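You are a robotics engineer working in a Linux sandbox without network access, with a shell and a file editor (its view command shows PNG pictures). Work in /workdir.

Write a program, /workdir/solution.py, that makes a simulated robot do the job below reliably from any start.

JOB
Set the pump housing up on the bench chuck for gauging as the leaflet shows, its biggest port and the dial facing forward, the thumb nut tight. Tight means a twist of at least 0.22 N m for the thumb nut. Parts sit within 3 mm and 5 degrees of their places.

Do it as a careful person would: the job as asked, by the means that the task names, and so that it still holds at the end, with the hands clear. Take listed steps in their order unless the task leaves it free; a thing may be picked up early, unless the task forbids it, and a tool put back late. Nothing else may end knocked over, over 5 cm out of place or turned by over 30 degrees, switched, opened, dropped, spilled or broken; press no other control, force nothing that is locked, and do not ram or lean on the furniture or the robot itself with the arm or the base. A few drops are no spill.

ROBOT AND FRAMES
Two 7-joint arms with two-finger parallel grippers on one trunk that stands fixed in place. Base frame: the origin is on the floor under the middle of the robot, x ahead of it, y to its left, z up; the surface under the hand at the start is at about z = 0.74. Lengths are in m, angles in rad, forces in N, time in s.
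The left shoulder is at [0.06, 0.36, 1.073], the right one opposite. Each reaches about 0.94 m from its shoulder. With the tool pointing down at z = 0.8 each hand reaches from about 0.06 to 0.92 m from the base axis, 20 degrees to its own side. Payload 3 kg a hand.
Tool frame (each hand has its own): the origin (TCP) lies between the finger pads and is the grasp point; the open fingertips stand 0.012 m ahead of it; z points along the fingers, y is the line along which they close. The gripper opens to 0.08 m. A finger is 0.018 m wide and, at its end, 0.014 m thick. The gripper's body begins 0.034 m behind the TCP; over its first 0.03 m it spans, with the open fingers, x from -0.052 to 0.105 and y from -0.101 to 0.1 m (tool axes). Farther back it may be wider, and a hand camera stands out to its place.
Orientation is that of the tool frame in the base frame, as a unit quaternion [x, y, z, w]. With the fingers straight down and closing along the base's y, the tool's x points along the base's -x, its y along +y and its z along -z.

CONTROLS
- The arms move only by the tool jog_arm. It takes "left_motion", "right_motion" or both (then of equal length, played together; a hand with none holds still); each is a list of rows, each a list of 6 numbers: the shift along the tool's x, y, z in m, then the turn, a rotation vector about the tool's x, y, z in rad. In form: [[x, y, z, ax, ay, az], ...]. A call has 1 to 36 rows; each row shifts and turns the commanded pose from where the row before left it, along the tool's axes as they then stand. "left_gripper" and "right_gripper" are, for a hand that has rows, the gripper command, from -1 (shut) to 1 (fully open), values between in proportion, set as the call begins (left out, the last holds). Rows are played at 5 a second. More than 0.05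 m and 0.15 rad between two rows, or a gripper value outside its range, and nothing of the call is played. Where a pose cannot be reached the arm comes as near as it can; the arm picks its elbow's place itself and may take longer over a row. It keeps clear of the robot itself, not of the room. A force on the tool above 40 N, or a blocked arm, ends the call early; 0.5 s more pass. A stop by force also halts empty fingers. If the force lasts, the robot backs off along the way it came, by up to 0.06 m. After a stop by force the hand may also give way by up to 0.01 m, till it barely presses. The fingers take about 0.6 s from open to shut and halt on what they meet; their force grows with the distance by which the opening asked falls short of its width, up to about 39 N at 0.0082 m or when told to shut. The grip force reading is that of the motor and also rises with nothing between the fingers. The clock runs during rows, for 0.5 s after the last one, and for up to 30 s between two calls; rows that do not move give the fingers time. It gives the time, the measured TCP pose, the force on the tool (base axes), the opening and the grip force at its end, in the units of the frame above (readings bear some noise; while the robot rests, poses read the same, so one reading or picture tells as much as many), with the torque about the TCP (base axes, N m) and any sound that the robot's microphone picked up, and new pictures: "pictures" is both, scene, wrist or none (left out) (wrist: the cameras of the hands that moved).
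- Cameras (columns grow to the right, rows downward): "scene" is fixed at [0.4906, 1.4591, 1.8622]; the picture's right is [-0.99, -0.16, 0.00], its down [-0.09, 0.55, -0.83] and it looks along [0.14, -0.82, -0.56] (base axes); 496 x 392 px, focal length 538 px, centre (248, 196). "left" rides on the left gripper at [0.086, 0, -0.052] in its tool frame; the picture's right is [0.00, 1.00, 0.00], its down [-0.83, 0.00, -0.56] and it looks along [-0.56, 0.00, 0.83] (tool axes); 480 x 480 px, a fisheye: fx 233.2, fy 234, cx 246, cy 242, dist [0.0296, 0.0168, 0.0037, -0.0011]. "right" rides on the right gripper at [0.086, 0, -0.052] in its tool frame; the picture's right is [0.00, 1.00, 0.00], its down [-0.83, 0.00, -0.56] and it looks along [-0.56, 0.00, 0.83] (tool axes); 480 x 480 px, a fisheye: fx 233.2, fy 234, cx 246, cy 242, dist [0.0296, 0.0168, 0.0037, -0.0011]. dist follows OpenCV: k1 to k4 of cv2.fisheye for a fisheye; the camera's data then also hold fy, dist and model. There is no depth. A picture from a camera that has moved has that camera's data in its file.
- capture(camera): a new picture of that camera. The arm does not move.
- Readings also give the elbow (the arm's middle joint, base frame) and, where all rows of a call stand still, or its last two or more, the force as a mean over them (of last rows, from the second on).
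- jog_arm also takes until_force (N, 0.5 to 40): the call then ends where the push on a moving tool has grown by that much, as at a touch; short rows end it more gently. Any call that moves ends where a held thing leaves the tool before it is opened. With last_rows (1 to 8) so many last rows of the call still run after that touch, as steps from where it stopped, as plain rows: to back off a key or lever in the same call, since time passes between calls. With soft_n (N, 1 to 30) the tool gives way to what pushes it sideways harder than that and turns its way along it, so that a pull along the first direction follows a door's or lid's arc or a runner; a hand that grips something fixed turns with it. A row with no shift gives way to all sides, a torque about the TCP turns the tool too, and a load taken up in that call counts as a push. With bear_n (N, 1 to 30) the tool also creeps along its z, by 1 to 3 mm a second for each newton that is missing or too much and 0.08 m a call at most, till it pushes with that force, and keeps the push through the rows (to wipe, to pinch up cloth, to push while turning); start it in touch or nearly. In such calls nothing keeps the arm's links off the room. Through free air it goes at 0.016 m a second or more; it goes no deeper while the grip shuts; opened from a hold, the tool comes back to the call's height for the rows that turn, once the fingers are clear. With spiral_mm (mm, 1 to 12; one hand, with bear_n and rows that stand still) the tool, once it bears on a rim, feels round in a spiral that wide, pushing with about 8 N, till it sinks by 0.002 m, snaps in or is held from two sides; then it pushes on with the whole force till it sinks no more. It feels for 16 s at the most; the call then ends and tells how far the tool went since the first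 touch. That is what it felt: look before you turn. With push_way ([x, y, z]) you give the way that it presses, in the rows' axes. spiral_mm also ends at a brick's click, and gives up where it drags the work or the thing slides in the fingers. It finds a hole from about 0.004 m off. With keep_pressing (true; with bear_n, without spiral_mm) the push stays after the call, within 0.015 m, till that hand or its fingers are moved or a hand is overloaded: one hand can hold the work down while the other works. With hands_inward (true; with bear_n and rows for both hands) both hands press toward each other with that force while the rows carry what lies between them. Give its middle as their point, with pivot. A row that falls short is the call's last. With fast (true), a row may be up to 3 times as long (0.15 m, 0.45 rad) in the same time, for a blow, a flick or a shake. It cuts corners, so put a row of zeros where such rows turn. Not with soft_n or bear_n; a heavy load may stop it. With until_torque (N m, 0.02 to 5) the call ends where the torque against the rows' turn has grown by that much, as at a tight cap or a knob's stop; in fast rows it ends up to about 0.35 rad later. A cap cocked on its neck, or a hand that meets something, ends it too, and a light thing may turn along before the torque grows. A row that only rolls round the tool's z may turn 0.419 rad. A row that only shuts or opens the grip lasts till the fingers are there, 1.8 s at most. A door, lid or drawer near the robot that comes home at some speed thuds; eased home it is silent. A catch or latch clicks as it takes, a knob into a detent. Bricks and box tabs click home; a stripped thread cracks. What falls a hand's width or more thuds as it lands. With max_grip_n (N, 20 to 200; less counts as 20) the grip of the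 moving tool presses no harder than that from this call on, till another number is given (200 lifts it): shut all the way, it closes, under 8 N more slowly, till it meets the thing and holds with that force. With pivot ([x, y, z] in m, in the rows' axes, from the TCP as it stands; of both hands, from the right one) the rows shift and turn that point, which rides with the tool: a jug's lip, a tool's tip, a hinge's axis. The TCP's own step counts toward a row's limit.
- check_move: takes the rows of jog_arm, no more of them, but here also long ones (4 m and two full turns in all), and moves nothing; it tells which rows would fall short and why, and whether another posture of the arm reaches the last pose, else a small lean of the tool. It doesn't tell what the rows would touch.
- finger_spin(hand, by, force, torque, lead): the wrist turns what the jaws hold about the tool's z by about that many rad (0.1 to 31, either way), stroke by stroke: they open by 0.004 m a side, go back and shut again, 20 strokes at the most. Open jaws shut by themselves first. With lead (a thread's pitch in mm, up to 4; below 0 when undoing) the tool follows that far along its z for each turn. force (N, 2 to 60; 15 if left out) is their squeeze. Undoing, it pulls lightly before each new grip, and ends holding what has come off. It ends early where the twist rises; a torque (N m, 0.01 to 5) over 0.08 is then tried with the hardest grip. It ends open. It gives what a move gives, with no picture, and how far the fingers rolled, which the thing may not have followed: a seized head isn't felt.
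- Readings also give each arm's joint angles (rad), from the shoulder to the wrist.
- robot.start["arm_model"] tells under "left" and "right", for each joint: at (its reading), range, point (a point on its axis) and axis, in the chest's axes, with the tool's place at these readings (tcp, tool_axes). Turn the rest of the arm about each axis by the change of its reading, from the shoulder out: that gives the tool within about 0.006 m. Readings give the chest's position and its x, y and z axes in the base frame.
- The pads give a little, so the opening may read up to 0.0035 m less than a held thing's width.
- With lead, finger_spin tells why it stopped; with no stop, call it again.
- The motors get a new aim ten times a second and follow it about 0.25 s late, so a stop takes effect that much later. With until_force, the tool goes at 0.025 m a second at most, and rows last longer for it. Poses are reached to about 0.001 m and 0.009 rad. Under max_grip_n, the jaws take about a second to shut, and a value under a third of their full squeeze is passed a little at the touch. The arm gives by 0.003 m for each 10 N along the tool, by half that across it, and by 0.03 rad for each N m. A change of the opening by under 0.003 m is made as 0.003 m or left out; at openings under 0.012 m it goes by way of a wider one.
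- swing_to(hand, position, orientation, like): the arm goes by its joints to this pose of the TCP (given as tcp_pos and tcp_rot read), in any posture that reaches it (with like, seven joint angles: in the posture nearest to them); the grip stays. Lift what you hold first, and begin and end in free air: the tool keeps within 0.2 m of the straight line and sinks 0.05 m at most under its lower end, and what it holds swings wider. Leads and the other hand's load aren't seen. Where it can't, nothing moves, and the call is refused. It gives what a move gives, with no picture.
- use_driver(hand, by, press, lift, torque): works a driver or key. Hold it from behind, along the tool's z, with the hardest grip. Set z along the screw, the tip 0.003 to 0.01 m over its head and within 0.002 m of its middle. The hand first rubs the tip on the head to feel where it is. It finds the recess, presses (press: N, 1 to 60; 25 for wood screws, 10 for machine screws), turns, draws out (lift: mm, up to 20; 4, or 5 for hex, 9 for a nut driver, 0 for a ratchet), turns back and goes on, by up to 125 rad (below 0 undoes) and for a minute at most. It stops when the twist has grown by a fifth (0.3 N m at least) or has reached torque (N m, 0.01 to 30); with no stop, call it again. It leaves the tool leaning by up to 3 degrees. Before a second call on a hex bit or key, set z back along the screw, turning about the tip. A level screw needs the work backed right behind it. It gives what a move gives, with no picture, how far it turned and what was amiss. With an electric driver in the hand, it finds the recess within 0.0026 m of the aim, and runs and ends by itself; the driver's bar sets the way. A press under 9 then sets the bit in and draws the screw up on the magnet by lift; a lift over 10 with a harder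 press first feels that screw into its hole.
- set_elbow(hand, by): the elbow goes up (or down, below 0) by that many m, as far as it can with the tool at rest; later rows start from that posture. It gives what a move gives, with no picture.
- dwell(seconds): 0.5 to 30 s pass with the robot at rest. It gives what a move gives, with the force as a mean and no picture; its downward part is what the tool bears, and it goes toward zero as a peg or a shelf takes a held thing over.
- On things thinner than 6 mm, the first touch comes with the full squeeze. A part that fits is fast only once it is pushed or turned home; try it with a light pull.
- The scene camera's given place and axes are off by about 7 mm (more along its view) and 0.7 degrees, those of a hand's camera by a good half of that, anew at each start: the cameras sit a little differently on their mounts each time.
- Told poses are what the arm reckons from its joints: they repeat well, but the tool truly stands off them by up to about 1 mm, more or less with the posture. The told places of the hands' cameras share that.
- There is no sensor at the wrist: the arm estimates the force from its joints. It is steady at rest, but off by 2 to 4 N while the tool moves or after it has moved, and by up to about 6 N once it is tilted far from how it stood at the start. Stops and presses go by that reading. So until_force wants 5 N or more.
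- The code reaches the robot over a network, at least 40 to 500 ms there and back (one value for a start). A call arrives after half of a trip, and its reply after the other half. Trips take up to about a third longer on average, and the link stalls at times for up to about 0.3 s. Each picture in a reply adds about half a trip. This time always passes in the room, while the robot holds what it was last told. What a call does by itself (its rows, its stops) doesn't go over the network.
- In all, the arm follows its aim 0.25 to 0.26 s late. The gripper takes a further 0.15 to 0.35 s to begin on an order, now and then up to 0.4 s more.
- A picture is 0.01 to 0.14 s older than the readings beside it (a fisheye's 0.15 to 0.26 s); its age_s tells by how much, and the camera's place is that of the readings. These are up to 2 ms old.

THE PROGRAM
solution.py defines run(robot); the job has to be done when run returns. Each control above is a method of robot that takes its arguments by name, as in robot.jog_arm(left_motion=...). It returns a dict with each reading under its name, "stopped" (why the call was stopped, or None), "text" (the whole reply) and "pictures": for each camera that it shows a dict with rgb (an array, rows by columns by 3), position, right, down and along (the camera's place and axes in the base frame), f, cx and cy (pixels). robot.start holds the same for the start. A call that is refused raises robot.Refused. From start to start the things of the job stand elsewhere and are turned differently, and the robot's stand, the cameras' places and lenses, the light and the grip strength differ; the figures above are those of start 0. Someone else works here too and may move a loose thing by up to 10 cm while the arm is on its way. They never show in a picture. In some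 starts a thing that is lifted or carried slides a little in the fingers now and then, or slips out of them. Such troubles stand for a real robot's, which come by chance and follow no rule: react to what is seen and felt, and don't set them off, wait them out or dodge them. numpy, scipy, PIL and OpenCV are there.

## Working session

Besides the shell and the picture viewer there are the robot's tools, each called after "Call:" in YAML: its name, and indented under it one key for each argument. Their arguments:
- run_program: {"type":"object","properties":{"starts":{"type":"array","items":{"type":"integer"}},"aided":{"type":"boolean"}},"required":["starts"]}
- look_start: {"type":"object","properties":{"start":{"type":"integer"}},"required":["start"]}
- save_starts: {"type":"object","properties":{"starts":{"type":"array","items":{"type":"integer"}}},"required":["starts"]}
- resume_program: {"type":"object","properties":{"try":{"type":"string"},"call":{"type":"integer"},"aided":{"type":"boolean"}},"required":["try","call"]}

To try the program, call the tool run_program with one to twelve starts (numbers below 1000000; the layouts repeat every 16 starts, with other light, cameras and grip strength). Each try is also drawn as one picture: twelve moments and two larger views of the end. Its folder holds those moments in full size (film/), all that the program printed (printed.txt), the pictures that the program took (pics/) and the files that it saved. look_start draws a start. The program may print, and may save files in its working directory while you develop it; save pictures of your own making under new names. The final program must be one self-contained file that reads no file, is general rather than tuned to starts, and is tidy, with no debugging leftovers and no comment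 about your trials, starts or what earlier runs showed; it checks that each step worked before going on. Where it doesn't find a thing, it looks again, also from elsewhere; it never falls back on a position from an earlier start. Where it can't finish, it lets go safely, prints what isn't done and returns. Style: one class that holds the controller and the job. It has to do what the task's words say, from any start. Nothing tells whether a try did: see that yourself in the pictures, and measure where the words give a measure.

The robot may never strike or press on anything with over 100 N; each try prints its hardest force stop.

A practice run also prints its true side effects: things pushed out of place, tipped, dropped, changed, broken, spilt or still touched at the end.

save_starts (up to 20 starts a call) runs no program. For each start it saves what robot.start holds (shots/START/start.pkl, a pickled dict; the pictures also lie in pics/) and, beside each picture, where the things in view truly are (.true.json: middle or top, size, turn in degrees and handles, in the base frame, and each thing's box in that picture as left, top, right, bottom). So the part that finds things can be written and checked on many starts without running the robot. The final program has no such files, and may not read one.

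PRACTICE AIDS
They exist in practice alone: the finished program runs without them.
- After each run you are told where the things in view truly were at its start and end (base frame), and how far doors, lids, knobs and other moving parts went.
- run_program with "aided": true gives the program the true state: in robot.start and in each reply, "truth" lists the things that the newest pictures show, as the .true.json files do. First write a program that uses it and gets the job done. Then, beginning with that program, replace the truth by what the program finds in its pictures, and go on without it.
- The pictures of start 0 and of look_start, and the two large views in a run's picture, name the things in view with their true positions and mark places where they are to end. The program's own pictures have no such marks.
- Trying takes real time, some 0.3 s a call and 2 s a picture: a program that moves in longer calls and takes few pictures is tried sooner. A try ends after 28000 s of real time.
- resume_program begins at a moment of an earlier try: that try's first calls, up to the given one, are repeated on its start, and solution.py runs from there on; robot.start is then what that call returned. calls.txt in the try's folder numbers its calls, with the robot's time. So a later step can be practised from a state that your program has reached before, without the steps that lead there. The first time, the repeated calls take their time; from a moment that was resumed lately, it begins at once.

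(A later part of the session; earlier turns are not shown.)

```bash
cd /workdir; cat src/c_vision.py src/z_dev.py; cat dev/build.py dev/sum.sh dev/x_show.py; ls dev runs
```

```text
# ---------------------------------------------------------------- seeing

MOUNT = frame((0.086, 0, -0.052), axes_along(turn(Y * -34.2 * DEGREE) @ Z, -X))
# Log ratios of red and of blue to green, less those of the bench.
HUES = dict(bench=(0, 0), grey=(0.32, 0.19), red=(1.3, -0.05), blue=(-0.4, 0.7), yellow=(0.62, -0.25))
ROUGH = ((9, 3.0), (6, 2.0))
FINE = ((4, 1.5), (3, 0.8), (2.5, 0.5), (2, 0.5))
WINDOW = 10


def project(view, points):
    """The pixels of points that are given in the camera's frame."""
    off_axis = np.hypot(points[..., 0], points[..., 1]) + 1e-12
    angle = np.arctan2(off_axis, points[..., 2])
    scale = angle * np.polyval(view.lens, angle ** 2) / off_axis
    return view.middle + view.focal * points[..., :2] * scale[..., None]


def sight_lines(view, pixels):
    """The directions, in the base frame, in which pixels look."""
    flat = (pixels - view.middle) / view.focal
    bent = np.linalg.norm(flat, axis=-1, keepdims=True) + 1e-12
    angle = bent
    for _ in range(8):
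        angle = bent / np.polyval(view.lens, angle ** 2)
    return np.concatenate([np.sin(angle) * flat / bent, np.cos(angle)], -1) @ view.camera[:3, :3].T


def at_height(view, directions, height):
    eye = view.camera[:3, 3]
    return eye + directions * ((height - eye[2]) / np.minimum(directions[..., 2], -1e-3))[..., None]


def in_picture(view, pixels):
    return ((np.linalg.norm(pixels - view.middle, axis=-1) < 1.1 * view.focal[0])
            & (pixels > 5).all(-1) & (pixels < np.array(view.image.shape[1::-1]) - 6).all(-1))


def sample(image, pixels):
    pixels = pixels.astype(np.float32)
    return cv2.remap(image, pixels[..., 0], pixels[..., 1], cv2.INTER_CUBIC, borderMode=cv2.BORDER_REPLICATE)


def tones(image):
    """Per pixel: the log ratios of red and of blue to green, and the log of green."""
    logs = np.log(cv2.GaussianBlur(image, (0, 0), 0.7) + 4)
    return np.dstack([logs[..., 0] - logs[..., 1], logs[..., 2] - logs[..., 1], logs[..., 1]])


def colour_mask(view, colours):
    if not view.masks:
        relative = tones(view.image) - view.bench_tone
        nearest = np.argmin([((relative[..., :2] - hue) ** 2).sum(-1) for hue in HUES.values()], 0)
        view.masks = {name: nearest == index for index, name in enumerate(HUES)}
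        view.masks['black'] = view.masks['grey'] & (relative[..., 2] < -0.2)
    return np.any([view.masks[colour] for colour in colours], 0)


def edge_places(shape, eye):
    """Where the edge points lie for an eye in the shape's frame."""
    places, along, radius = shape.edges[:, :3], shape.edges[:, 3:6], shape.edges[:, 9:]
    toward = eye - places
    toward -= along * (toward * along).sum(-1, keepdims=True)
    share = np.minimum(np.abs(radius) / (np.linalg.norm(toward, axis=-1, keepdims=True) + 1e-9), 0.99)
    toward = unit(toward)
    return places + np.abs(radius) * share * toward + radius * np.sqrt(1 - share ** 2) * np.cross(along, toward)


def edges_in_sight(shape, eye):
    return ~screened(shape, edge_places(shape, eye), eye, -0.3 * MM)


def edges_roughly_in_sight(shape, eye):
    direction = tuple(np.round(unit(eye - shape.centre) * 8))
    if direction not in shape.sights:
        shape.sights[direction] = edges_in_sight(shape, shape.centre + unit(direction) * (0.2 + shape.radius))
    return shape.sights[direction]


def covered(view, points, covers):
    """Which points are hidden by the hand or by the covers, a list of shapes with their poses."""
    hidden = np.zeros(len(points), bool)
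    for shape, pose in view.hand_parts + covers:
        back = inverse(pose)
        hidden |= screened(shape, transform(back, points), transform(back, view.camera[:3, 3]), 0.8 * MM)
    return hidden


def find_edges(view, shape, pose, covers, reach):
    """Looks across each visible edge point, up to reach pixels away, for the picture's edge."""
    relative = inverse(view.camera) @ pose
    eye = inverse(relative)[:3, 3]
    places, seen = edge_places(shape, eye), edges_in_sight(shape, eye)
    facing = seen.sum()
    pixels = project(view, transform(relative, places))
    seen &= in_picture(view, pixels)
    seen[seen] = ~covered(view, transform(pose, places[seen]), covers)
    if seen.sum() < 8:
        return None
    places, pixels, edges = places[seen], pixels[seen], shape.edges[seen]
    along, dark = (project(view, transform(relative, places + 1e-4 * edges[:, k:k + 3])) - pixels for k in (3, 6))
    along = unit(along)
    across = along[:, ::-1] * (-1, 1)
    sense = np.sign((dark * across).sum(1).round(9))[:, None]
    steps = np.arange(-reach - 1, reach + 1.01, 0.5)
    strips = [sample(view.image, pixels[:, None] + steps[:, None] * across[:, None] + side * along[:, None])
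              for side in (-1, 0, 1)]
    profile = sum(strips) / 3
    slope = profile[:, 2:] - profile[:, :-2]
    brightness = profile.mean((1, 2))[:, None] + 15
    strength = np.sqrt((slope ** 2).mean(2)) / brightness * (slope.sum(2) * sense <= 0)
    skew = np.sqrt(((strips[2] - strips[0])[:, 1:-1] ** 2).mean(2)) / 2 / brightness
    steps = steps[1:-1]
    peaks = (strength[:, 1:-1] >= strength[:, :-2]) & (strength[:, 1:-1] > strength[:, 2:])
    merit = peaks * strength[:, 1:-1] * np.exp(-(steps[1:-1] / reach) ** 2)
    rows, best = np.arange(len(places)), merit.argmax(1) + 1
    before, peak, after = (strength[rows, best + k] for k in (-1, 0, 1))
    found = merit.max(1) > 0
    offset = found * (steps[best] + 0.25 * (before - after) / np.minimum(before - 2 * peak + after, -1e-9))
    weight = found * np.clip((peak - 0.015) / 0.05, 0, 1) * np.clip(2 - 2.5 * skew[rows, best] / (peak + 1e-9), 0, 1)
    return SimpleNamespace(places=places, across=across, goal=(pixels * across).sum(1) + offset,
                           offset=offset, weight=weight, share=seen.sum() / facing)


def adjust(views, shape, arrange, spread, covers, rounds):
    """Finds the numbers for which the shape's edges best meet those in the pictures.

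    arrange(numbers) gives the cameras' poses and the shape's; spread is how far each number
    is expected to be from zero.
    """
    numbers = np.zeros(len(spread))
    stiffness = np.diag((1.2 / np.asarray(spread)) ** 2)
    for reach, tolerance in rounds:
        cameras, pose = arrange(numbers)
        for view, camera in zip(views, cameras):
            view.camera = camera
        matches = [find_edges(view, shape, pose, covers, reach) for view in views]
        if not any(matches):
            break

        def misses(trial):
            cameras, pose = arrange(trial)
            return np.concatenate([
                (project(view, transform(inverse(camera) @ pose, match.places)) * match.across).sum(1) - match.goal
                for view, camera, match in zip(views, cameras, matches) if match])

        weight = np.concatenate([match.weight for match in matches if match])
        miss = misses(numbers)
        slopes = np.column_stack([(misses(numbers + 1e-6 * one) - miss) / 1e-6 for one in np.eye(len(numbers))])
        step = np.zeros(len(numbers))
        for _ in range(6):
            trust = weight / (1 + ((miss + slopes @ step) / tolerance) ** 2)
            step = -np.linalg.solve(slopes.T @ (slopes * trust[:, None]) + stiffness,
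                                    slopes.T @ (trust * miss) + stiffness @ numbers)
        numbers = numbers + step
    return numbers


def fit(views, shape, pose, spread, covers, rounds=FINE, pivot=None):
    """The pose, near the given one, that suits the pictures; spread is in mm and degrees."""
    if pivot is None:
        pivot = frame(transform(pose, shape.centre))
    local = inverse(pivot) @ pose
    cameras = [view.camera for view in views]
    numbers = adjust(views, shape, lambda step: (cameras, pivot @ twist(step) @ local),
                     np.multiply(spread, (MM, MM, MM, DEGREE, DEGREE, DEGREE)), covers, rounds)
    return pivot @ twist(numbers) @ local


def bare_pixels(view, shape, pose, covers):
    """The pixels of points spread over the shape that nothing hides, and their share of all."""
    points = transform(pose, shape.skin[::1 + len(shape.skin) // 200])
    pixels = project(view, transform(inverse(view.camera), points))
    bare = in_picture(view, pixels) & ~covered(view, points, covers)
    return pixels[bare].round().astype(int), bare.mean()


def apparent_size(view, shape, pose):
    return shape.radius * view.focal[0] / np.linalg.norm(transform(pose, shape.centre) - view.camera[:3, 3])


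def exposure(view, shape, pose, covers):
    """From 0 to 1, how well a picture would show the shape at this pose."""
    return bare_pixels(view, shape, pose, covers)[1] * np.tanh(apparent_size(view, shape, pose) / 16)


def likeness(view, shape, pose, covers):
    """From 0 to 1, how well the picture bears out edges and colour of the shape at this pose."""
    match = find_edges(view, shape, pose, covers, 2)
    if match is None:
        return 0.0
    edges = np.mean(match.weight * np.exp(-0.5 * (match.offset / 0.8) ** 2)) * min(1, match.share / 0.5)
    columns, rows = bare_pixels(view, shape, pose, covers)[0].T
    return edges * min(1, colour_mask(view, shape.colours)[rows, columns].sum() / max(len(rows), 1) / 0.45)


def distinct(shape, entries, count):
    """The best of some scored poses, without those that are much like a better one."""
    chosen = []
    for score, pose in sorted(entries, key=lambda entry: -entry[0])[:20 * count]:
        if all(np.max(np.divide(gap(pose, other), (0.3 * shape.radius, 0.3))) > 1 for _, other in chosen):
            chosen.append((score, pose))
    return chosen[:count]


def edge_layers(view, axes, step, half):
    """A small plain picture round a sight line, as 8 layers of edges by their direction and 16
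    more that also tell which side is darker."""
    fine = int(np.ceil(step * view.focal[0] / 1.5))
    size = 2 * half + 1
    ticks = ((np.arange(size * fine) + 0.5) / fine - 0.5 - half) * step
    directions = ticks[None, :, None] * axes[:, 0] + ticks[:, None, None] * axes[:, 1] + axes[:, 2]
    patch = sample(view.image, project(view, directions @ view.camera[:3, :3]))
    patch = cv2.resize(patch, (size, size), interpolation=cv2.INTER_AREA)
    right, down = (cv2.Sobel(patch, cv2.CV_32F, k, 1 - k) / 8 for k in (1, 0))
    whole = np.sqrt((right ** 2 + down ** 2).mean(2)) + 1e-6
    firm = np.clip((whole / (cv2.blur(patch.mean(2), (7, 7)) + 15) - 0.015) / 0.05, 0, 1)
    firm *= whole / cv2.dilate(whole, np.ones((3, 3)))
    layers = np.zeros((25, size, size), np.float32)
    for k in range(8):
        slope = right * np.float32(np.cos(k * np.pi / 8)) + down * np.float32(np.sin(k * np.pi / 8))
        layers[k] = firm * (np.sqrt((slope ** 2).mean(2)) / whole) ** 8
        layers[k + 8] = layers[k] * (slope.sum(2) < 0)
        layers[k + 16] = layers[k] - layers[k + 8]
    return np.array([(layer + cv2.dilate(layer, np.ones((3, 3)))) / 2 for layer in layers])


def scan(view, shape, stances, seed):
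    """Slides each stance, a pose of the shape at its height, over the picture round a point;
    gives the best score of each and where the shape's centre then lies."""
    eye = view.camera[:3, 3]
    axes = axes_along(seed - eye, (0.6, 0.8, 0))
    step = shape.radius / 24 / np.linalg.norm(seed - eye)
    span = 32
    windows = sliding_window_view(edge_layers(view, axes, step, span + WINDOW), (2 * WINDOW + 1,) * 2, (1, 2))
    rotations = stances[:, :3, :3]
    heights = (rotations @ shape.centre + stances[:, :3, 3])[:, 2]
    origins = at_height(view, np.tile(axes[:, 2], (len(stances), 1)), heights) - rotations @ shape.centre
    eyes = (eye - origins)[:, None] @ rotations
    places, seen = edge_places(shape, eyes), np.array([edges_roughly_in_sight(shape, one[0]) for one in eyes])

    def flatten(points):
        local = (points @ rotations.transpose(0, 2, 1) + (origins - eye)[:, None]) @ axes
        return local[..., :2] / np.maximum(local[..., 2:], 1e-3) / step

    pixels = flatten(places)
    along, dark = (flatten(places + 1e-4 * shape.edges[:, k:k + 3]) - pixels for k in (3, 6))
    across = along[..., ::-1] * (-1, 1)
    sense = np.sign((dark * across).sum(-1).round(12))
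    layer = np.round(np.arctan2(across[..., 1], across[..., 0]) * 8 / np.pi).astype(int)
    layer = np.where(sense == 0, layer % 8, 8 + (layer + 8 * (sense < 0)) % 16)
    seen &= (np.abs(pixels) < span).all(-1)
    pixels = np.clip(pixels.round().astype(int) + span, 0, 2 * span)
    scores = np.array([windows[k[ok], at[ok, 1], at[ok, 0]].sum(0).ravel() / (ok.sum() + 10)
                       for k, at, ok in zip(layer, pixels, seen)])
    down, right = (np.array(np.divmod(scores.argmax(1), 2 * WINDOW + 1)) - WINDOW) * step
    return scores.max(1), at_height(view, np.column_stack([right, down, np.ones(len(right))]) @ axes.T, heights)


def search(view, shape, stances, around, within, covers, spread, tries=10):
    """The poses of the shape that the picture suggests near a place, the likeliest first."""
    stances = np.array(stances)
    height = np.median([transform(stance, shape.centre)[2] for stance in stances])
    mask = cv2.erode(colour_mask(view, shape.colours).astype(np.uint8), np.ones((2, 2)))
    pixels = np.argwhere(mask[::2, ::2])[:, ::-1] * 2.0
    points = at_height(view, sight_lines(view, pixels[in_picture(view, pixels)]), height)
    points = points[np.linalg.norm(points[:, :2] - around[:2], axis=1) < within]
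    points = points[::1 + len(points) // 6000]
    points = points[~covered(view, points, covers)]
    cell = shape.radius * WINDOW / 15
    cells, counts = np.unique(np.round(points[:, :2] / cell), axis=0, return_counts=True)
    guesses = []

    def best_guesses(seeds, count):
        for seed in seeds:
            scores, centres = scan(view, shape, stances, seed)
            guesses.extend((scores[k], frame(centres[k] - stances[k, :3, :3] @ shape.centre, stances[k, :3, :3]))
                           for k in np.argsort(-scores)[:12])
        return [pose for _, pose in distinct(shape, guesses, count)]

    leads = best_guesses([np.array([x, y, height]) for x, y in cells[counts > 1] * cell], tries // 2)
    found = []
    for pose in best_guesses([transform(lead, shape.centre) for lead in leads], tries):
        reach = int(np.clip(apparent_size(view, shape, pose) / 8, 4, 16))
        pose = fit([view], shape, pose, spread, covers, ((reach, reach / 3),) * 2 + FINE)
        found.append((likeness(view, shape, pose, covers), pose))
    return distinct(shape, found, tries)


def make_view(picture, tool, opening, mount, bench_tone):
    return SimpleNamespace(
        image=cv2.GaussianBlur(picture['rgb'].astype(np.float32), (0, 0), 0.6), masks={}, tool=tool,
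        camera=tool @ mount, focal=np.array([picture['f'], picture['fy']]), bench_tone=bench_tone,
        middle=np.array([picture['cx'], picture['cy']], float), lens=[*picture['dist'][::-1], 1],
        hand_parts=[(GRIPPER, tool), (finger_shape(round(opening)), tool)])




# ================================================================ development aids
import pickle as _pickle, time as _time, traceback as _tb
np.set_printoptions(suppress=True, precision=2, linewidth=250, legacy='1.25')
_LOG = []; _FITS = []; _TRUTH = {}; _T0 = _time.time(); _OUT = []
def log(*a):
    s = ' '.join(str(round(x, 3) if isinstance(x, float) else x) for x in a); _OUT.append(s)
    with open('log.txt', 'a') as f: f.write(s + '\n')
def _yaw(T): return np.degrees(np.arctan2(T[1, 0], T[0, 0]))
def show(T, tool=False):
    if T is None: return 'None'
    if tool: return '(%.3f %.3f %.3f cam %.0f z[%.2f %.2f])' % (*T[:3, 3], _yaw(T), T[0, 2], T[1, 2])
    return '(%.1f %.1f %.1f yaw %.1f up[%.1f %.1f %.2f])' % (*T[:3, 3] * 1e3, _yaw(T), *np.degrees(T[:2, 2]), T[2, 2])
def off(A, B):
    return '[%.2f %.2f %.2f | %.1f %.1f %.1f]' % (*(A[:3, 3] - B[:3, 3]) * 1e3, *np.degrees(turn_vector(A[:3, :3] @ B[:3, :3].T)))
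def versus(job, kind, T):
    c = transform(T, SHAPES[kind].centre)
    ts = [t for t in _TRUTH.get('t') or [] if t['name'] == NAMES.get(kind, 'gauge rest')]
    if not ts: return ''
    t = min(ts, key=lambda t: np.linalg.norm(t['centre'] - c))
    return 'truth %s yaw %s tilt %s d %s' % (t['centre'], t['yaw'], t['tilt'], ((c - t['centre']) * 1e3).round(1))
def note_view(job, hand, view):
    view.number = len(_LOG)
    _LOG.append(dict(hand=hand, tool=view.tool, mount=job.mount[hand], opening=job.opening(), tone=job.bench_tone[hand], t=job.state['t'],
        pic=_TRUTH['pic'], truth=_TRUTH.get('t'), things=[(t.kind, t.pose.copy()) for t in job.things if t.found], call=_TRUTH.get('n', 0)))
    log('      view', view.number, 'call', _TRUTH.get('n', 0))
def note_fit(view, thing, score):
    _FITS.append((getattr(view, 'number', -1), thing.kind, thing.pose.copy(), score))
class _Spy:
    def __init__(s, r): s._r = r; s.start = r.start; s.Refused = r.Refused
    def __getattr__(s, name):
        f = getattr(s._r, name)
        def g(**k):
            r = f(**k); _TRUTH['n'] = _TRUTH.get('n', 0) + 1
            if r.get('truth'): _TRUTH['t'] = r['truth']
            if name == 'capture': _TRUTH['pic'] = r['pictures'][k['camera']]
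            for key in r:
                if 'sound' in key or 'hear' in key: log('   SOUND', key, r[key])
            with open('replies.txt', 'a') as o: o.write('%d %s %s\n%s\n\n' % (_TRUTH['n'], name, {a: (len(b) if 'motion' in a else b) for a, b in k.items()}, r['text']))
            return r
        return g
_run = run
def run(robot):
    try:
        _run(_Spy(robot))
    except Exception:
        log(_tb.format_exc()); print('CRASH', _tb.format_exc()[-300:])
    finally:
        _pickle.dump((_LOG, _FITS), open('log.pkl', 'wb'))
        print('real s', round(_time.time() - _T0), 'cpu', round(_time.process_time()), 'views', len(_LOG))
import sys,glob,re
parts=sorted(glob.glob('/workdir/src/[a-y]_*.py'))
s=''.join(open(p).read() for p in parts)
if 'final' in sys.argv: s=''.join(l for l in s.splitlines(True) if not l.rstrip().endswith('# DEV'))
else: s+=open('/workdir/src/z_dev.py').read()
for p in sys.argv[1:]:
    if p.endswith('.py'): s+=open(p).read()
open('/workdir/solution.py','w').write(s); compile(s,'solution','exec'); print(len(s.splitlines()),'lines')
#!/bin/bash
# brief anomalies of runs
for d in /workdir/runs/$1*; do echo "== $(basename $d)"; grep -E "LOST|SETBACK|slid|failed|stopped|spiral|Traceback|Error|SOUND" $d/log.txt | grep -v "rose to the torque" | cut -c1-${2:-150}
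python3 - $d <<'P'
import sys,re
t=open(sys.argv[1]+'/log.txt').read()
f=lambda p:[float(x) for x in re.findall(p,t)]
print('  min approach',min(f(r'approach ([\d.]+)'),default=0),'held',min(f(r'held ([\d.]+)'),default=0),'released',min(f(r'released ([\d.]+)'),default=0),'found',min(f(r'found \w+ ([\d.]+)'),default=0),'grip',max(f(r'gripped [\d.]+ ([\d.]+)'),default=0),'base',[(k,float(s)) for k,s in re.findall(r'base (\w+) ([\d.]+)',t) if float(s)<0.45],'spins',t.count(' spin '),'insp',re.findall(r'inspect (\w+ [\d.]+)',t))
P
done

def _show(robot):
    job = GaugingSetUp(robot); job.get_bearings(); shots = []
    DOWN = axes_along(-Z, Y)
    def go(hand, T):
        keep, load = job.hand, job.load
        job.hand = hand
        if hand != keep: job.load = None
        ok = job.follow(job.stride(job.tool(), T, 0.03)); job.jog([STILL] * 3)
        job.hand, job.load = keep, load
        return ok
    for kind in ('jaw', 'housing', 'disc', 'arm', 'nut', 'dial'):
      try:
        plans = [p for p in (job.plan([t], GRASPS[kind], [t.pose], 50) for t in job.every(kind)) if p]
        plan = min(plans, key=lambda p: p.cost); thing = plan.thing
        job.grip(plan); home = thing.pose.copy(); job.lift()
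        hand = job.hand; other = HANDS[hand == 'left']; s = 1 if hand == 'left' else -1
        P = np.array([0.52, s * 0.10, 1.08]); c = transform(job.hold.grip, thing.shape.centre)
        def at(R): return frame(P - R @ c, R)
        job.travel(at(DOWN))
        def viewer(d):
            a = unit((0, s * 0.97, -0.05)); r = np.array([-s, 0, 0.]); Rc = np.column_stack([r, np.cross(a, r), a])
            go(other, frame(P - a * d, Rc) @ inverse(job.mount[other]))
        def shot():
            pic = robot.capture(camera=other)['pictures'][other]
            shots.append(dict(kind=kind, pic=pic, tool=job.tool(other), opening=job.opening(other), mount=job.mount[other], tone=job.bench_tone[other],
                              pose=job.tool() @ job.hold.grip, holder=job.tool(), width=job.opening()))
        d = 0.16 + thing.shape.radius
        yaws = [s * a for a in (60, 0, -60, -120, -170)]
        if kind in ('housing', 'dial'):
            viewer(0.26)
            for yaw in yaws:
                go(hand, at(turn(Z * yaw * DEGREE) @ DOWN)); shot()
            go(hand, at(DOWN))
        for tilt in (45, 85):
            viewer(d + 0.06)
            go(hand, at(turn(X * -s * tilt * DEGREE) @ DOWN))
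            viewer(d + (0.02 if tilt == 45 else -0.02))
            for yaw in yaws if kind in ('housing', 'dial', 'jaw') else yaws[1::2]:
                go(hand, at(turn(X * -s * tilt * DEGREE) @ turn(Z * yaw * DEGREE) @ DOWN)); shot()
        viewer(0.3)
        go(hand, at(DOWN))
        go(other, frame((0.48, -s * 0.4, job.bench + 0.36), DOWN))
        log('shown', kind, job.state['t'])
        if kind == 'dial':
            job.insert([home], job.the('rest'))
        else:
            job.line_up([home], None, 10)
        job.put_down(); job.back_off(job.hold.opening)
      except RuntimeError as e:
        log('trouble', kind, e)
      _pickle.dump(shots, open('shots.pkl', 'wb'))
    job.park()
_run = _show
dev:
base.py
build.py
cam.py
col.py
dial.pkl
e1.py
e2.py
e3.py
e4.py
e5.py
ed.py
edge.py
found0.pkl
found16.pkl
g1.py
g2.py
g3.py
g4.py
g5.py
g6.py
hous.pkl
lg.py
m1.py
m2.py
m3.py
m4.py
m5.py
m6.py
o1.txt
o2.txt
par.pkl
par2.pkl
pf.py
st.py
sum.sh
sv.py
t1.py
t2.py
t3.py
t4.py
x_show.py
x_show2.py

runs:
002_start0
003_start6
004_start8
005_start13
006_start13
008_start8
009_start8
010_start8
011_start8
012_start12
012_start7
013_start0
014_start7
015_start0
015_start1
015_start14
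015_start15
015_start3
015_start8
```

```bash
cd /workdir; ls pics | head -50; ls runs/002_start0 runs/002_start0/pics | head -60; ls runs/015_start0; cat runs/015_start0/printed.txt
```

```text
a.png
all_left_0.png
all_left_1.png
all_right_0.png
all_right_1.png
all_scene_0.png
all_scene_1.png
b.png
c.png
c26.png
c30.png
leaf0.png
leaf1.png
runs/002_start0:
calls.txt
film
film.png
pics
printed.txt
solution.py

runs/002_start0/pics:
000_left.json
000_left.png
000_right.json
000_right.png
000_scene.json
000_scene.png
002_left.json
002_left.png
004_left.json
004_left.png
007_left.json
007_left.png
009_left.json
009_left.png
011_left.json
011_left.png
013_left.json
013_left.png
015_left.json
015_left.png
018_left.json
018_left.png
020_left.json
020_left.png
022_left.json
022_left.png
024_left.json
024_left.png
calls.txt
film
film.png
log.pkl
log.txt
pics
printed.txt
replies.txt
solution.py
The set-up is complete.
real s 634 cpu 51 views 64
```

View /workdir/start0/pics/000_left.png

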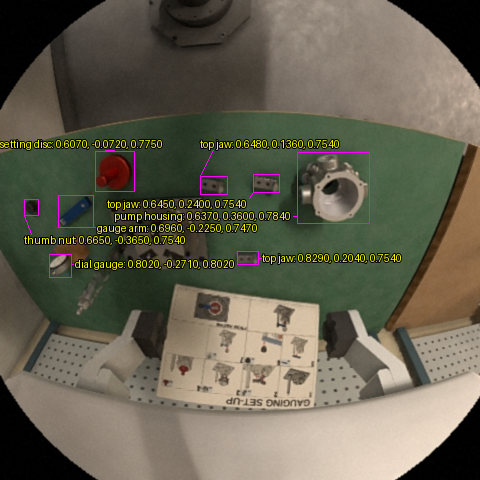

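View /workdir/pics/leaf0.png

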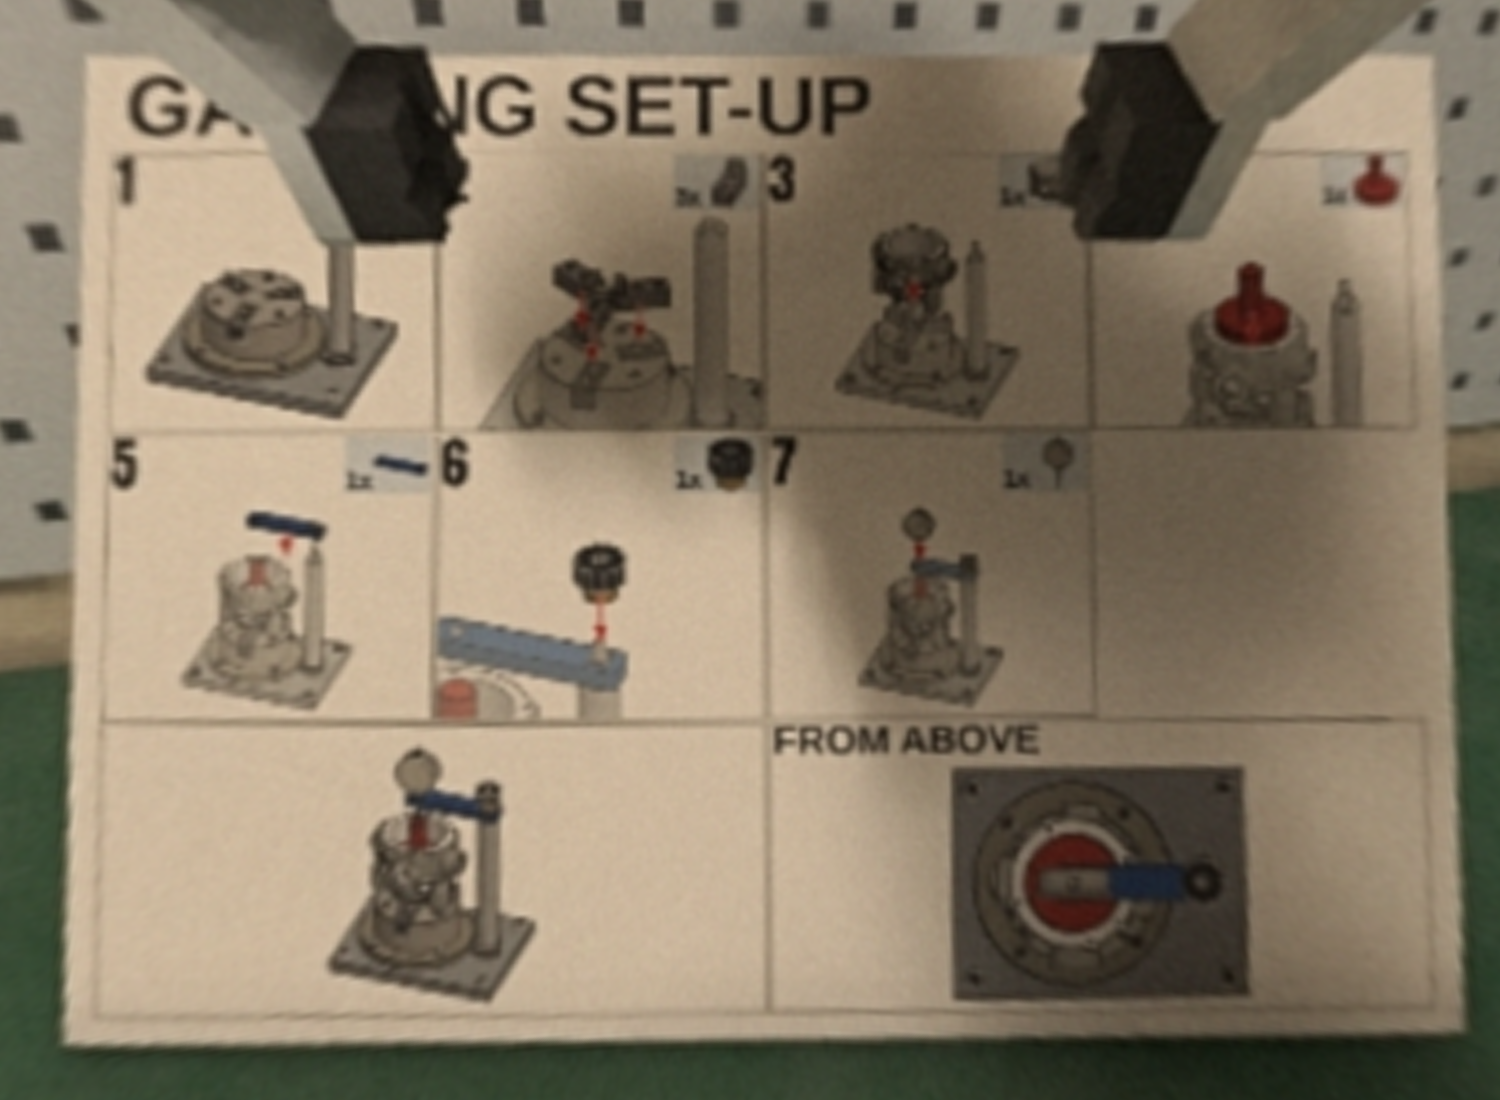

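View /workdir/pics/leaf1.png

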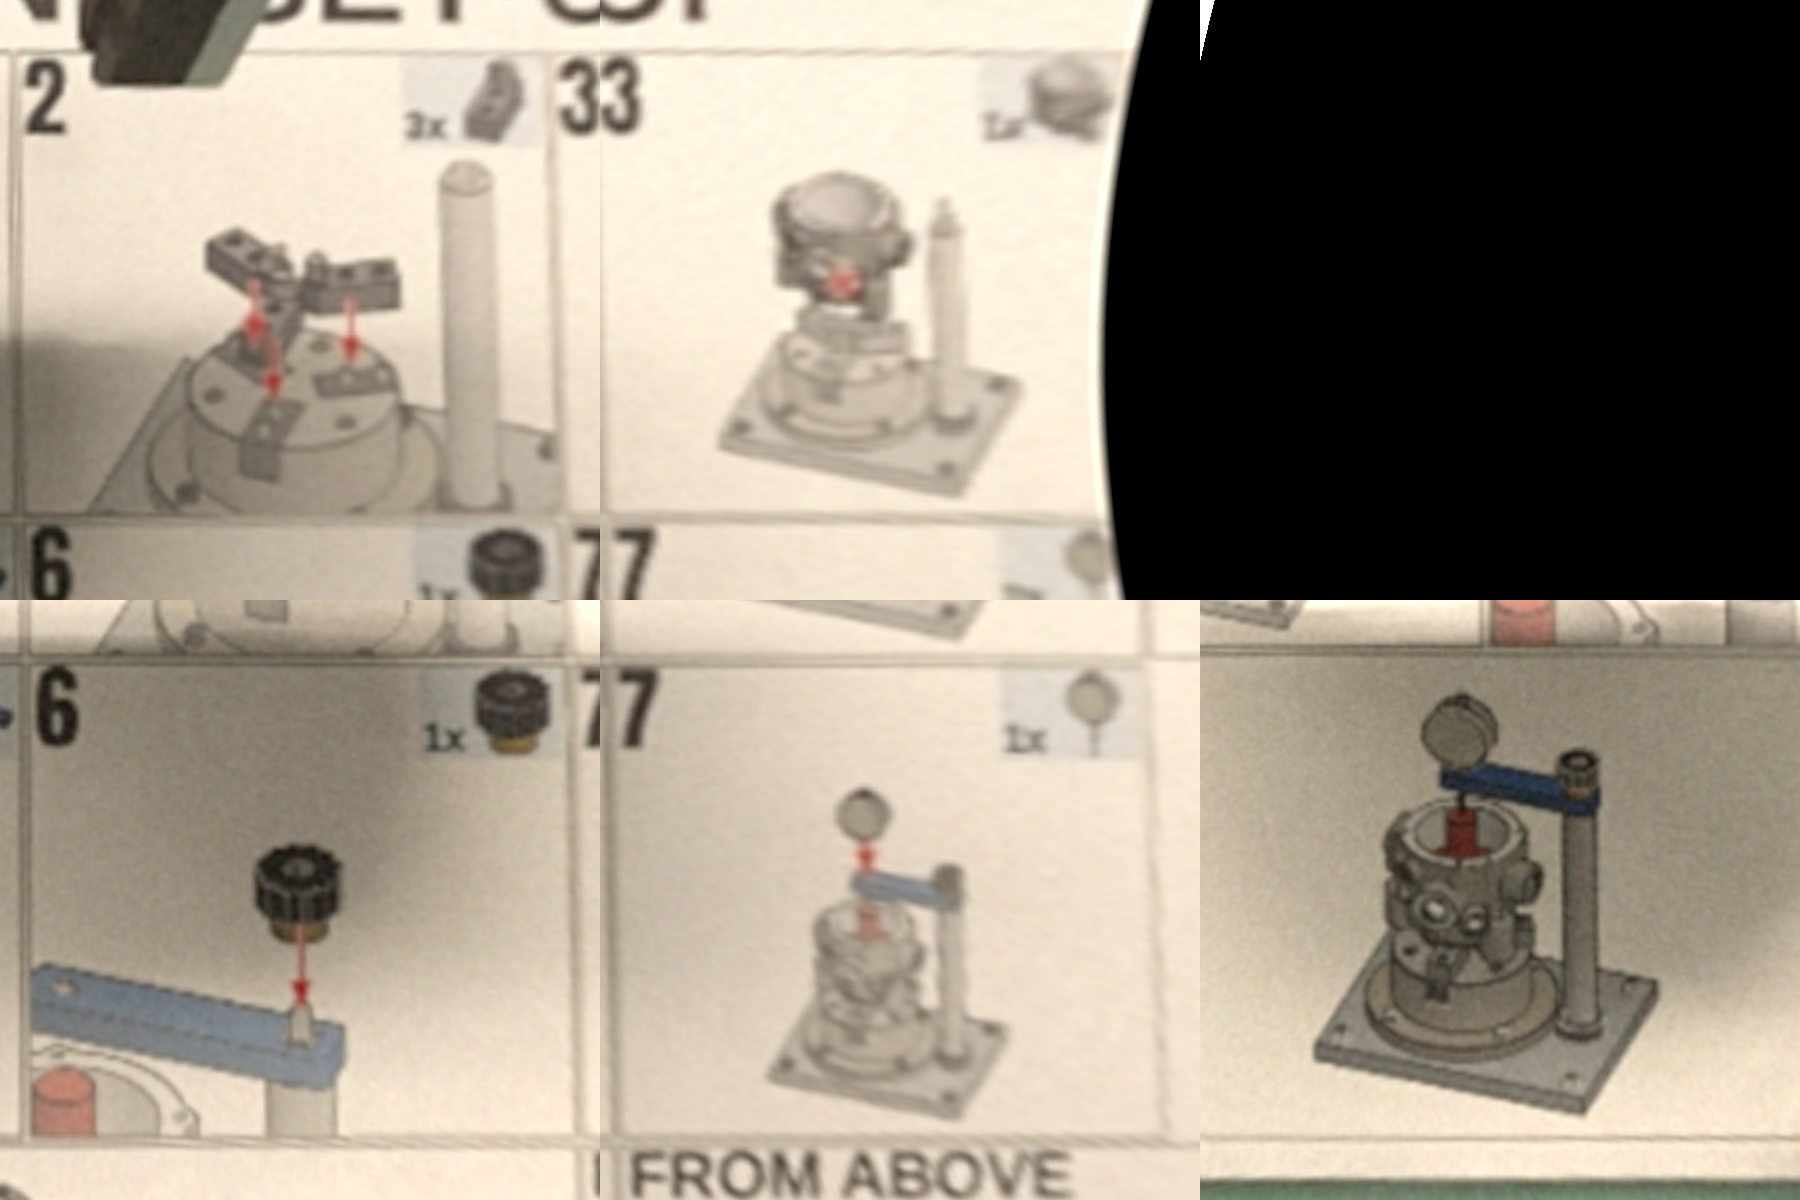

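View /workdir/runs/015_start0/film.png

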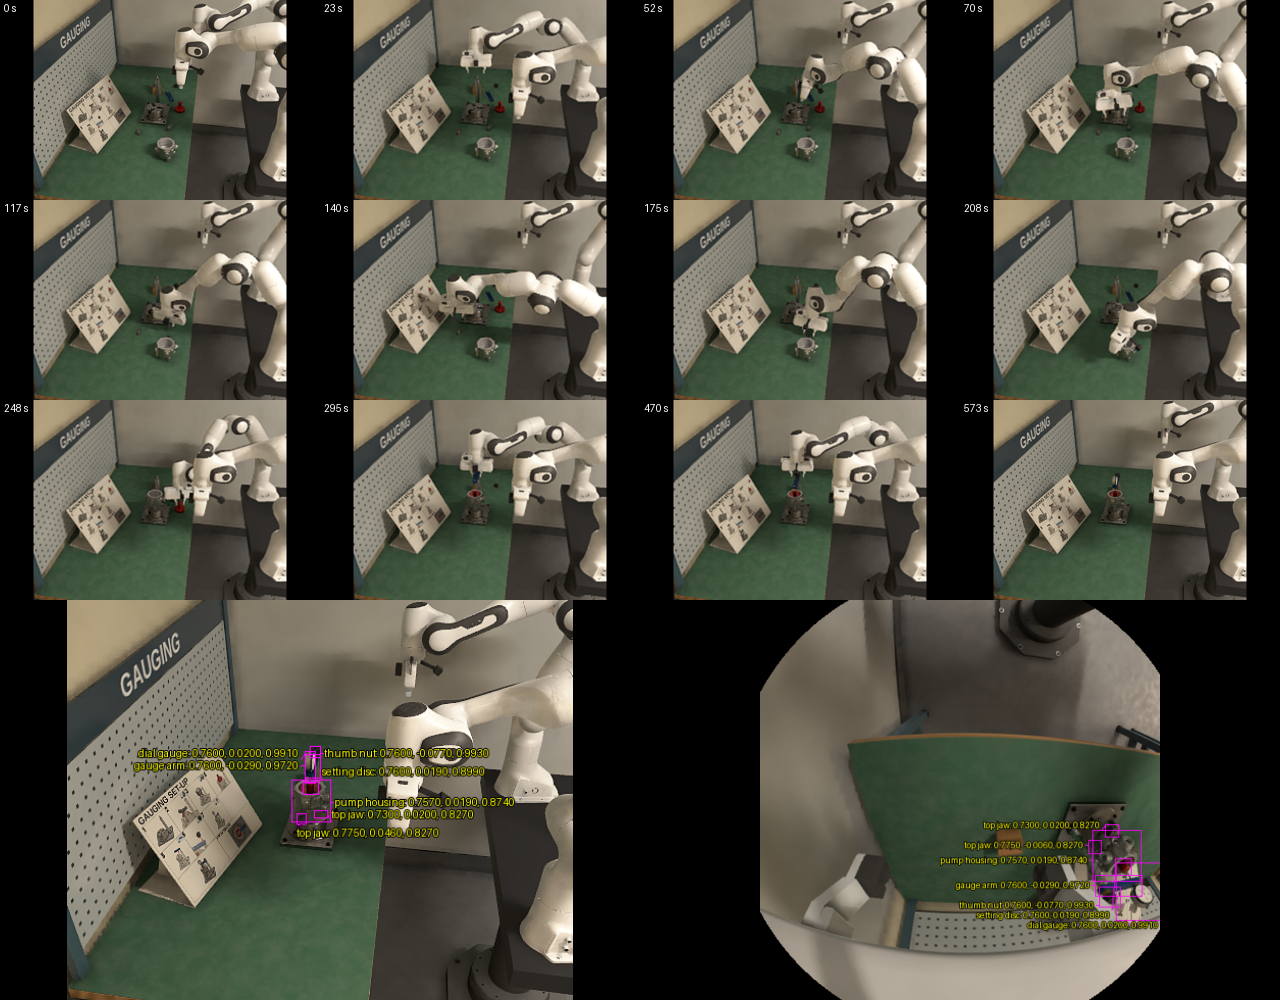

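```bash
cd /workdir; dev/sum.sh 015 130; grep -n -B14 -A12 "spiral" runs/015_start3/log.txt | cut -c1-190 | grep -v "view "
```

```text
== 015_start0
   slid 0.54 -> 0.64 [-0.18 0.12 3.73 | 0.7 0.2 0.4]
   slid 0.66 -> 0.77 [-0.62 -1.03 0.30 | 0.6 2.8 0.0]
   slid 0.49 -> 0.58 [-1.09 -0.89 0.58 | -0.1 1.3 -0.3]
   slid 0.58 -> 0.77 [-0.67 -1.00 0.34 | 0.5 2.8 -0.0]
  min approach 0.64 held 0.55 released 0.63 found 0.63 grip 39.8 base [('chuck', 0.43), ('chuck', 0.22), ('chuck', 0.17)] spins 3 insp ['housing 0.77', 'disc 0.73', 'arm 0.79', 'nut 0.71', 'dial 0.74']
== 015_start1
   slid 0.71 -> 0.82 [1.74 -0.40 -1.56 | -0.3 -0.9 -0.1]
   slid 0.76 -> 0.84 [1.85 -0.52 -1.44 | -0.2 -0.7 -0.0]
  min approach 0.67 held 0.52 released 0.57 found 0.71 grip 29.6 base [('chuck', 0.24), ('chuck', 0.21)] spins 3 insp ['housing 0.8', 'disc 0.77', 'arm 0.76', 'nut 0.63', 'dial 0.77']
== 015_start14
  LOST disc fallen False
SETBACK something has been moved t 261.9
  LOST nut fallen False
   slid 0.49 -> 0.59 [-1.28 0.78 1.17 | -0.2 -0.4 0.3]
  min approach 0.0 held 0.48 released 0.62 found 0.6 grip 38.4 base [('chuck', 0.44), ('chuck', 0.22), ('chuck', 0.18)] spins 3 insp ['housing 0.75', 'disc 0.65', 'arm 0.74', 'nut 0.59', 'dial 0.74']
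== 015_start15
   slid 0.68 -> 0.81 [1.27 0.17 -1.81 | -0.2 -0.9 -0.1]
   slid 0.76 -> 0.84 [1.41 0.01 -1.64 | -0.1 -0.6 -0.0]
   slid 0.74 -> 0.86 [1.47 -0.02 -1.70 | -0.1 -0.6 -0.0]
  min approach 0.65 held 0.53 released 0.52 found 0.62 grip 29.4 base [('chuck', 0.44), ('chuck', 0.31), ('chuck', 0.28), ('chuck', 0.25), ('chuck', 0.2)] spins 3 insp ['housing 0.78', 'disc 0.75', 'arm 0.67', 'nut 0.58', 'dial 0.74']
== 015_start3
  LOST jaw fallen False
   slid 0.69 -> 0.8 [1.69 0.30 -1.48 | -0.2 -0.8 -0.1]
   slid 0.66 -> 0.79 [1.60 0.23 -1.30 | -0.2 -0.7 -0.1]
   slid 0.59 -> 0.81 [1.71 0.19 -1.28 | -0.1 -0.6 -0.0]
   stopped: stopped in row 6 (right hand): it sank and bears again, or is held from two sides; the commanded pos
  press {'spiral_mm': 4} [4.10 -1.01 0.22 | -1.3 -5.3 -1.2] [-1.1, 1.2, -0.1]
  min approach 0.6 held 0.54 released 0.6 found 0.67 grip 45.7 base [('chuck', 0.2), ('chuck', 0.2)] spins 3 insp ['housing 0.78', 'disc 0.78', 'arm 0.75', 'nut 0.76', 'dial 0.76']
== 015_start8
  LOST disc fallen True
SETBACK the setting disc slipped out of the fingers t 247.6
   slid 0.77 -> 0.85 [1.58 -0.56 -1.88 | -0.1 -1.2 -0.0]
   slid 0.71 -> 0.8 [1.63 -0.58 -1.96 | -0.0 -1.3 0.0]
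   slid 0.66 -> 0.75 [-1.88 0.76 1.21 | -0.2 -2.2 0.2]
   stopped: stopped in row 4 (right hand): the held thing left the tool; the commanded pose is now the measured 
  LOST arm fallen True
SETBACK the gauge arm slipped out of the fingers t 317.0
   slid 0.66 -> 0.82 [-1.69 -0.98 1.29 | -1.0 -0.7 -0.3]
   stopped: stopped in row 5 (right hand): the held thing left the tool; the commanded pose is now the measured 
  LOST arm fallen True
SETBACK the gauge arm slipped out of the fingers t 346.2
   slid 0.73 -> 0.8 [-0.88 0.91 1.07 | -2.3 -0.5 0.2]
   slid 0.71 -> 0.78 [-1.82 0.57 1.87 | -0.8 -0.8 0.0]
   slid 0.71 -> 0.79 [-1.05 0.86 1.21 | -1.9 -0.6 0.1]
   stopped: stopped in row 3 (right hand): the held thing left the tool; the commanded pose is now the measured 
  LOST nut fallen True
SETBACK the thumb nut slipped out of the fingers t 408.2
  min approach 0.59 held 0.49 released 0.6 found 0.6 grip 28.7 base [] spins 3 insp ['housing 0.78', 'disc 0.67', 'arm 0.66', 'nut 0.46', 'dial 0.72']
153-  held 0.81 [1.71 0.19 -1.28 | -0.1 -0.6 -0.0] 23.8
154-    base housing 0.83 [1.08 -1.60 -1.49 | 0.0 -0.0 0.1]
155-  hover [-1.95 1.09 1.19 | 1.5 2.4 -0.1]
157-  held 0.76 [2.08 0.21 0.36 | -0.2 2.1 -0.1] 23.8
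158-    base housing 0.68 [0.46 -2.51 -2.03 | 0.1 -0.1 0.0]
159-  hover [1.33 -0.53 -0.57 | -1.5 -2.4 -0.2]
161-  held 0.67 [0.00 0.00 0.00 | 0.0 0.0 -0.0] 23.8
162-    base housing 0.68 [0.86 -2.43 -1.99 | 0.1 0.0 -0.1]
163-  hover [1.29 -0.45 -0.29 | -0.5 -0.7 0.3]
164-  down [-0.37 -0.01 51.01 | -0.3 0.3 -0.2] [-1.7, -0.4, -0.5]
165-  press {} [-0.28 -0.00 50.62 | -0.1 0.6 -0.2] [-1.0, -0.9, 7.7]
166-   stopped: stopped in row 6 (right hand): it sank and bears again, or is held from two sides; the commanded pos
167:  press {'spiral_mm': 4} [4.10 -1.01 0.22 | -1.3 -5.3 -1.2] [-1.1, 1.2, -0.1]
168-  press {} [4.08 -0.92 0.10 | -1.1 -5.1 -1.2] [-0.6, 0.6, 7.6]
170-  released 0.77 0.0 (761.8 19.3 862.9 yaw -151.2 up[-0.8 1.1 1.00])
171-  judge disc False [2.26 -2.38 -3.22 | -0.9 -1.3 -1.2] truth [0.761, 0.02, 0.899] yaw 105.0 tilt 0 d [ 0.3 -0.  -1.4]
173-  released 0.86 0.8 (760.7 19.5 863.8 yaw -151.2 up[0.4 0.6 1.00])
174-  judge disc True [1.22 -2.15 -2.30 | -0.5 -0.1 -1.2] truth [0.761, 0.02, 0.899] yaw 105.0 tilt 0 d [-0.  -0.1 -0.5]
175-PLAN arm right True 2.05 pick (0.680 -0.239 0.758 cam -89 z[-0.00 0.17]) place (0.760 -0.008 0.982 cam -90 z[0.00 0.17]) t 297.4
177- approach 0.8 (682.1 -307.7 739.5 yaw 91.0 up[0.1 0.0 1.00]) truth [0.681, -0.259, 0.747] yaw -89.0 tilt 0 d [ 0.3 -0.4 -0.5]
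179- approach 0.82 (682.1 -307.2 738.3 yaw 90.8 up[0.1 -0.2 1.00]) truth [0.681, -0.259, 0.747] yaw -89.0 tilt 0 d [ 0.4  0.1 -1.4]
```

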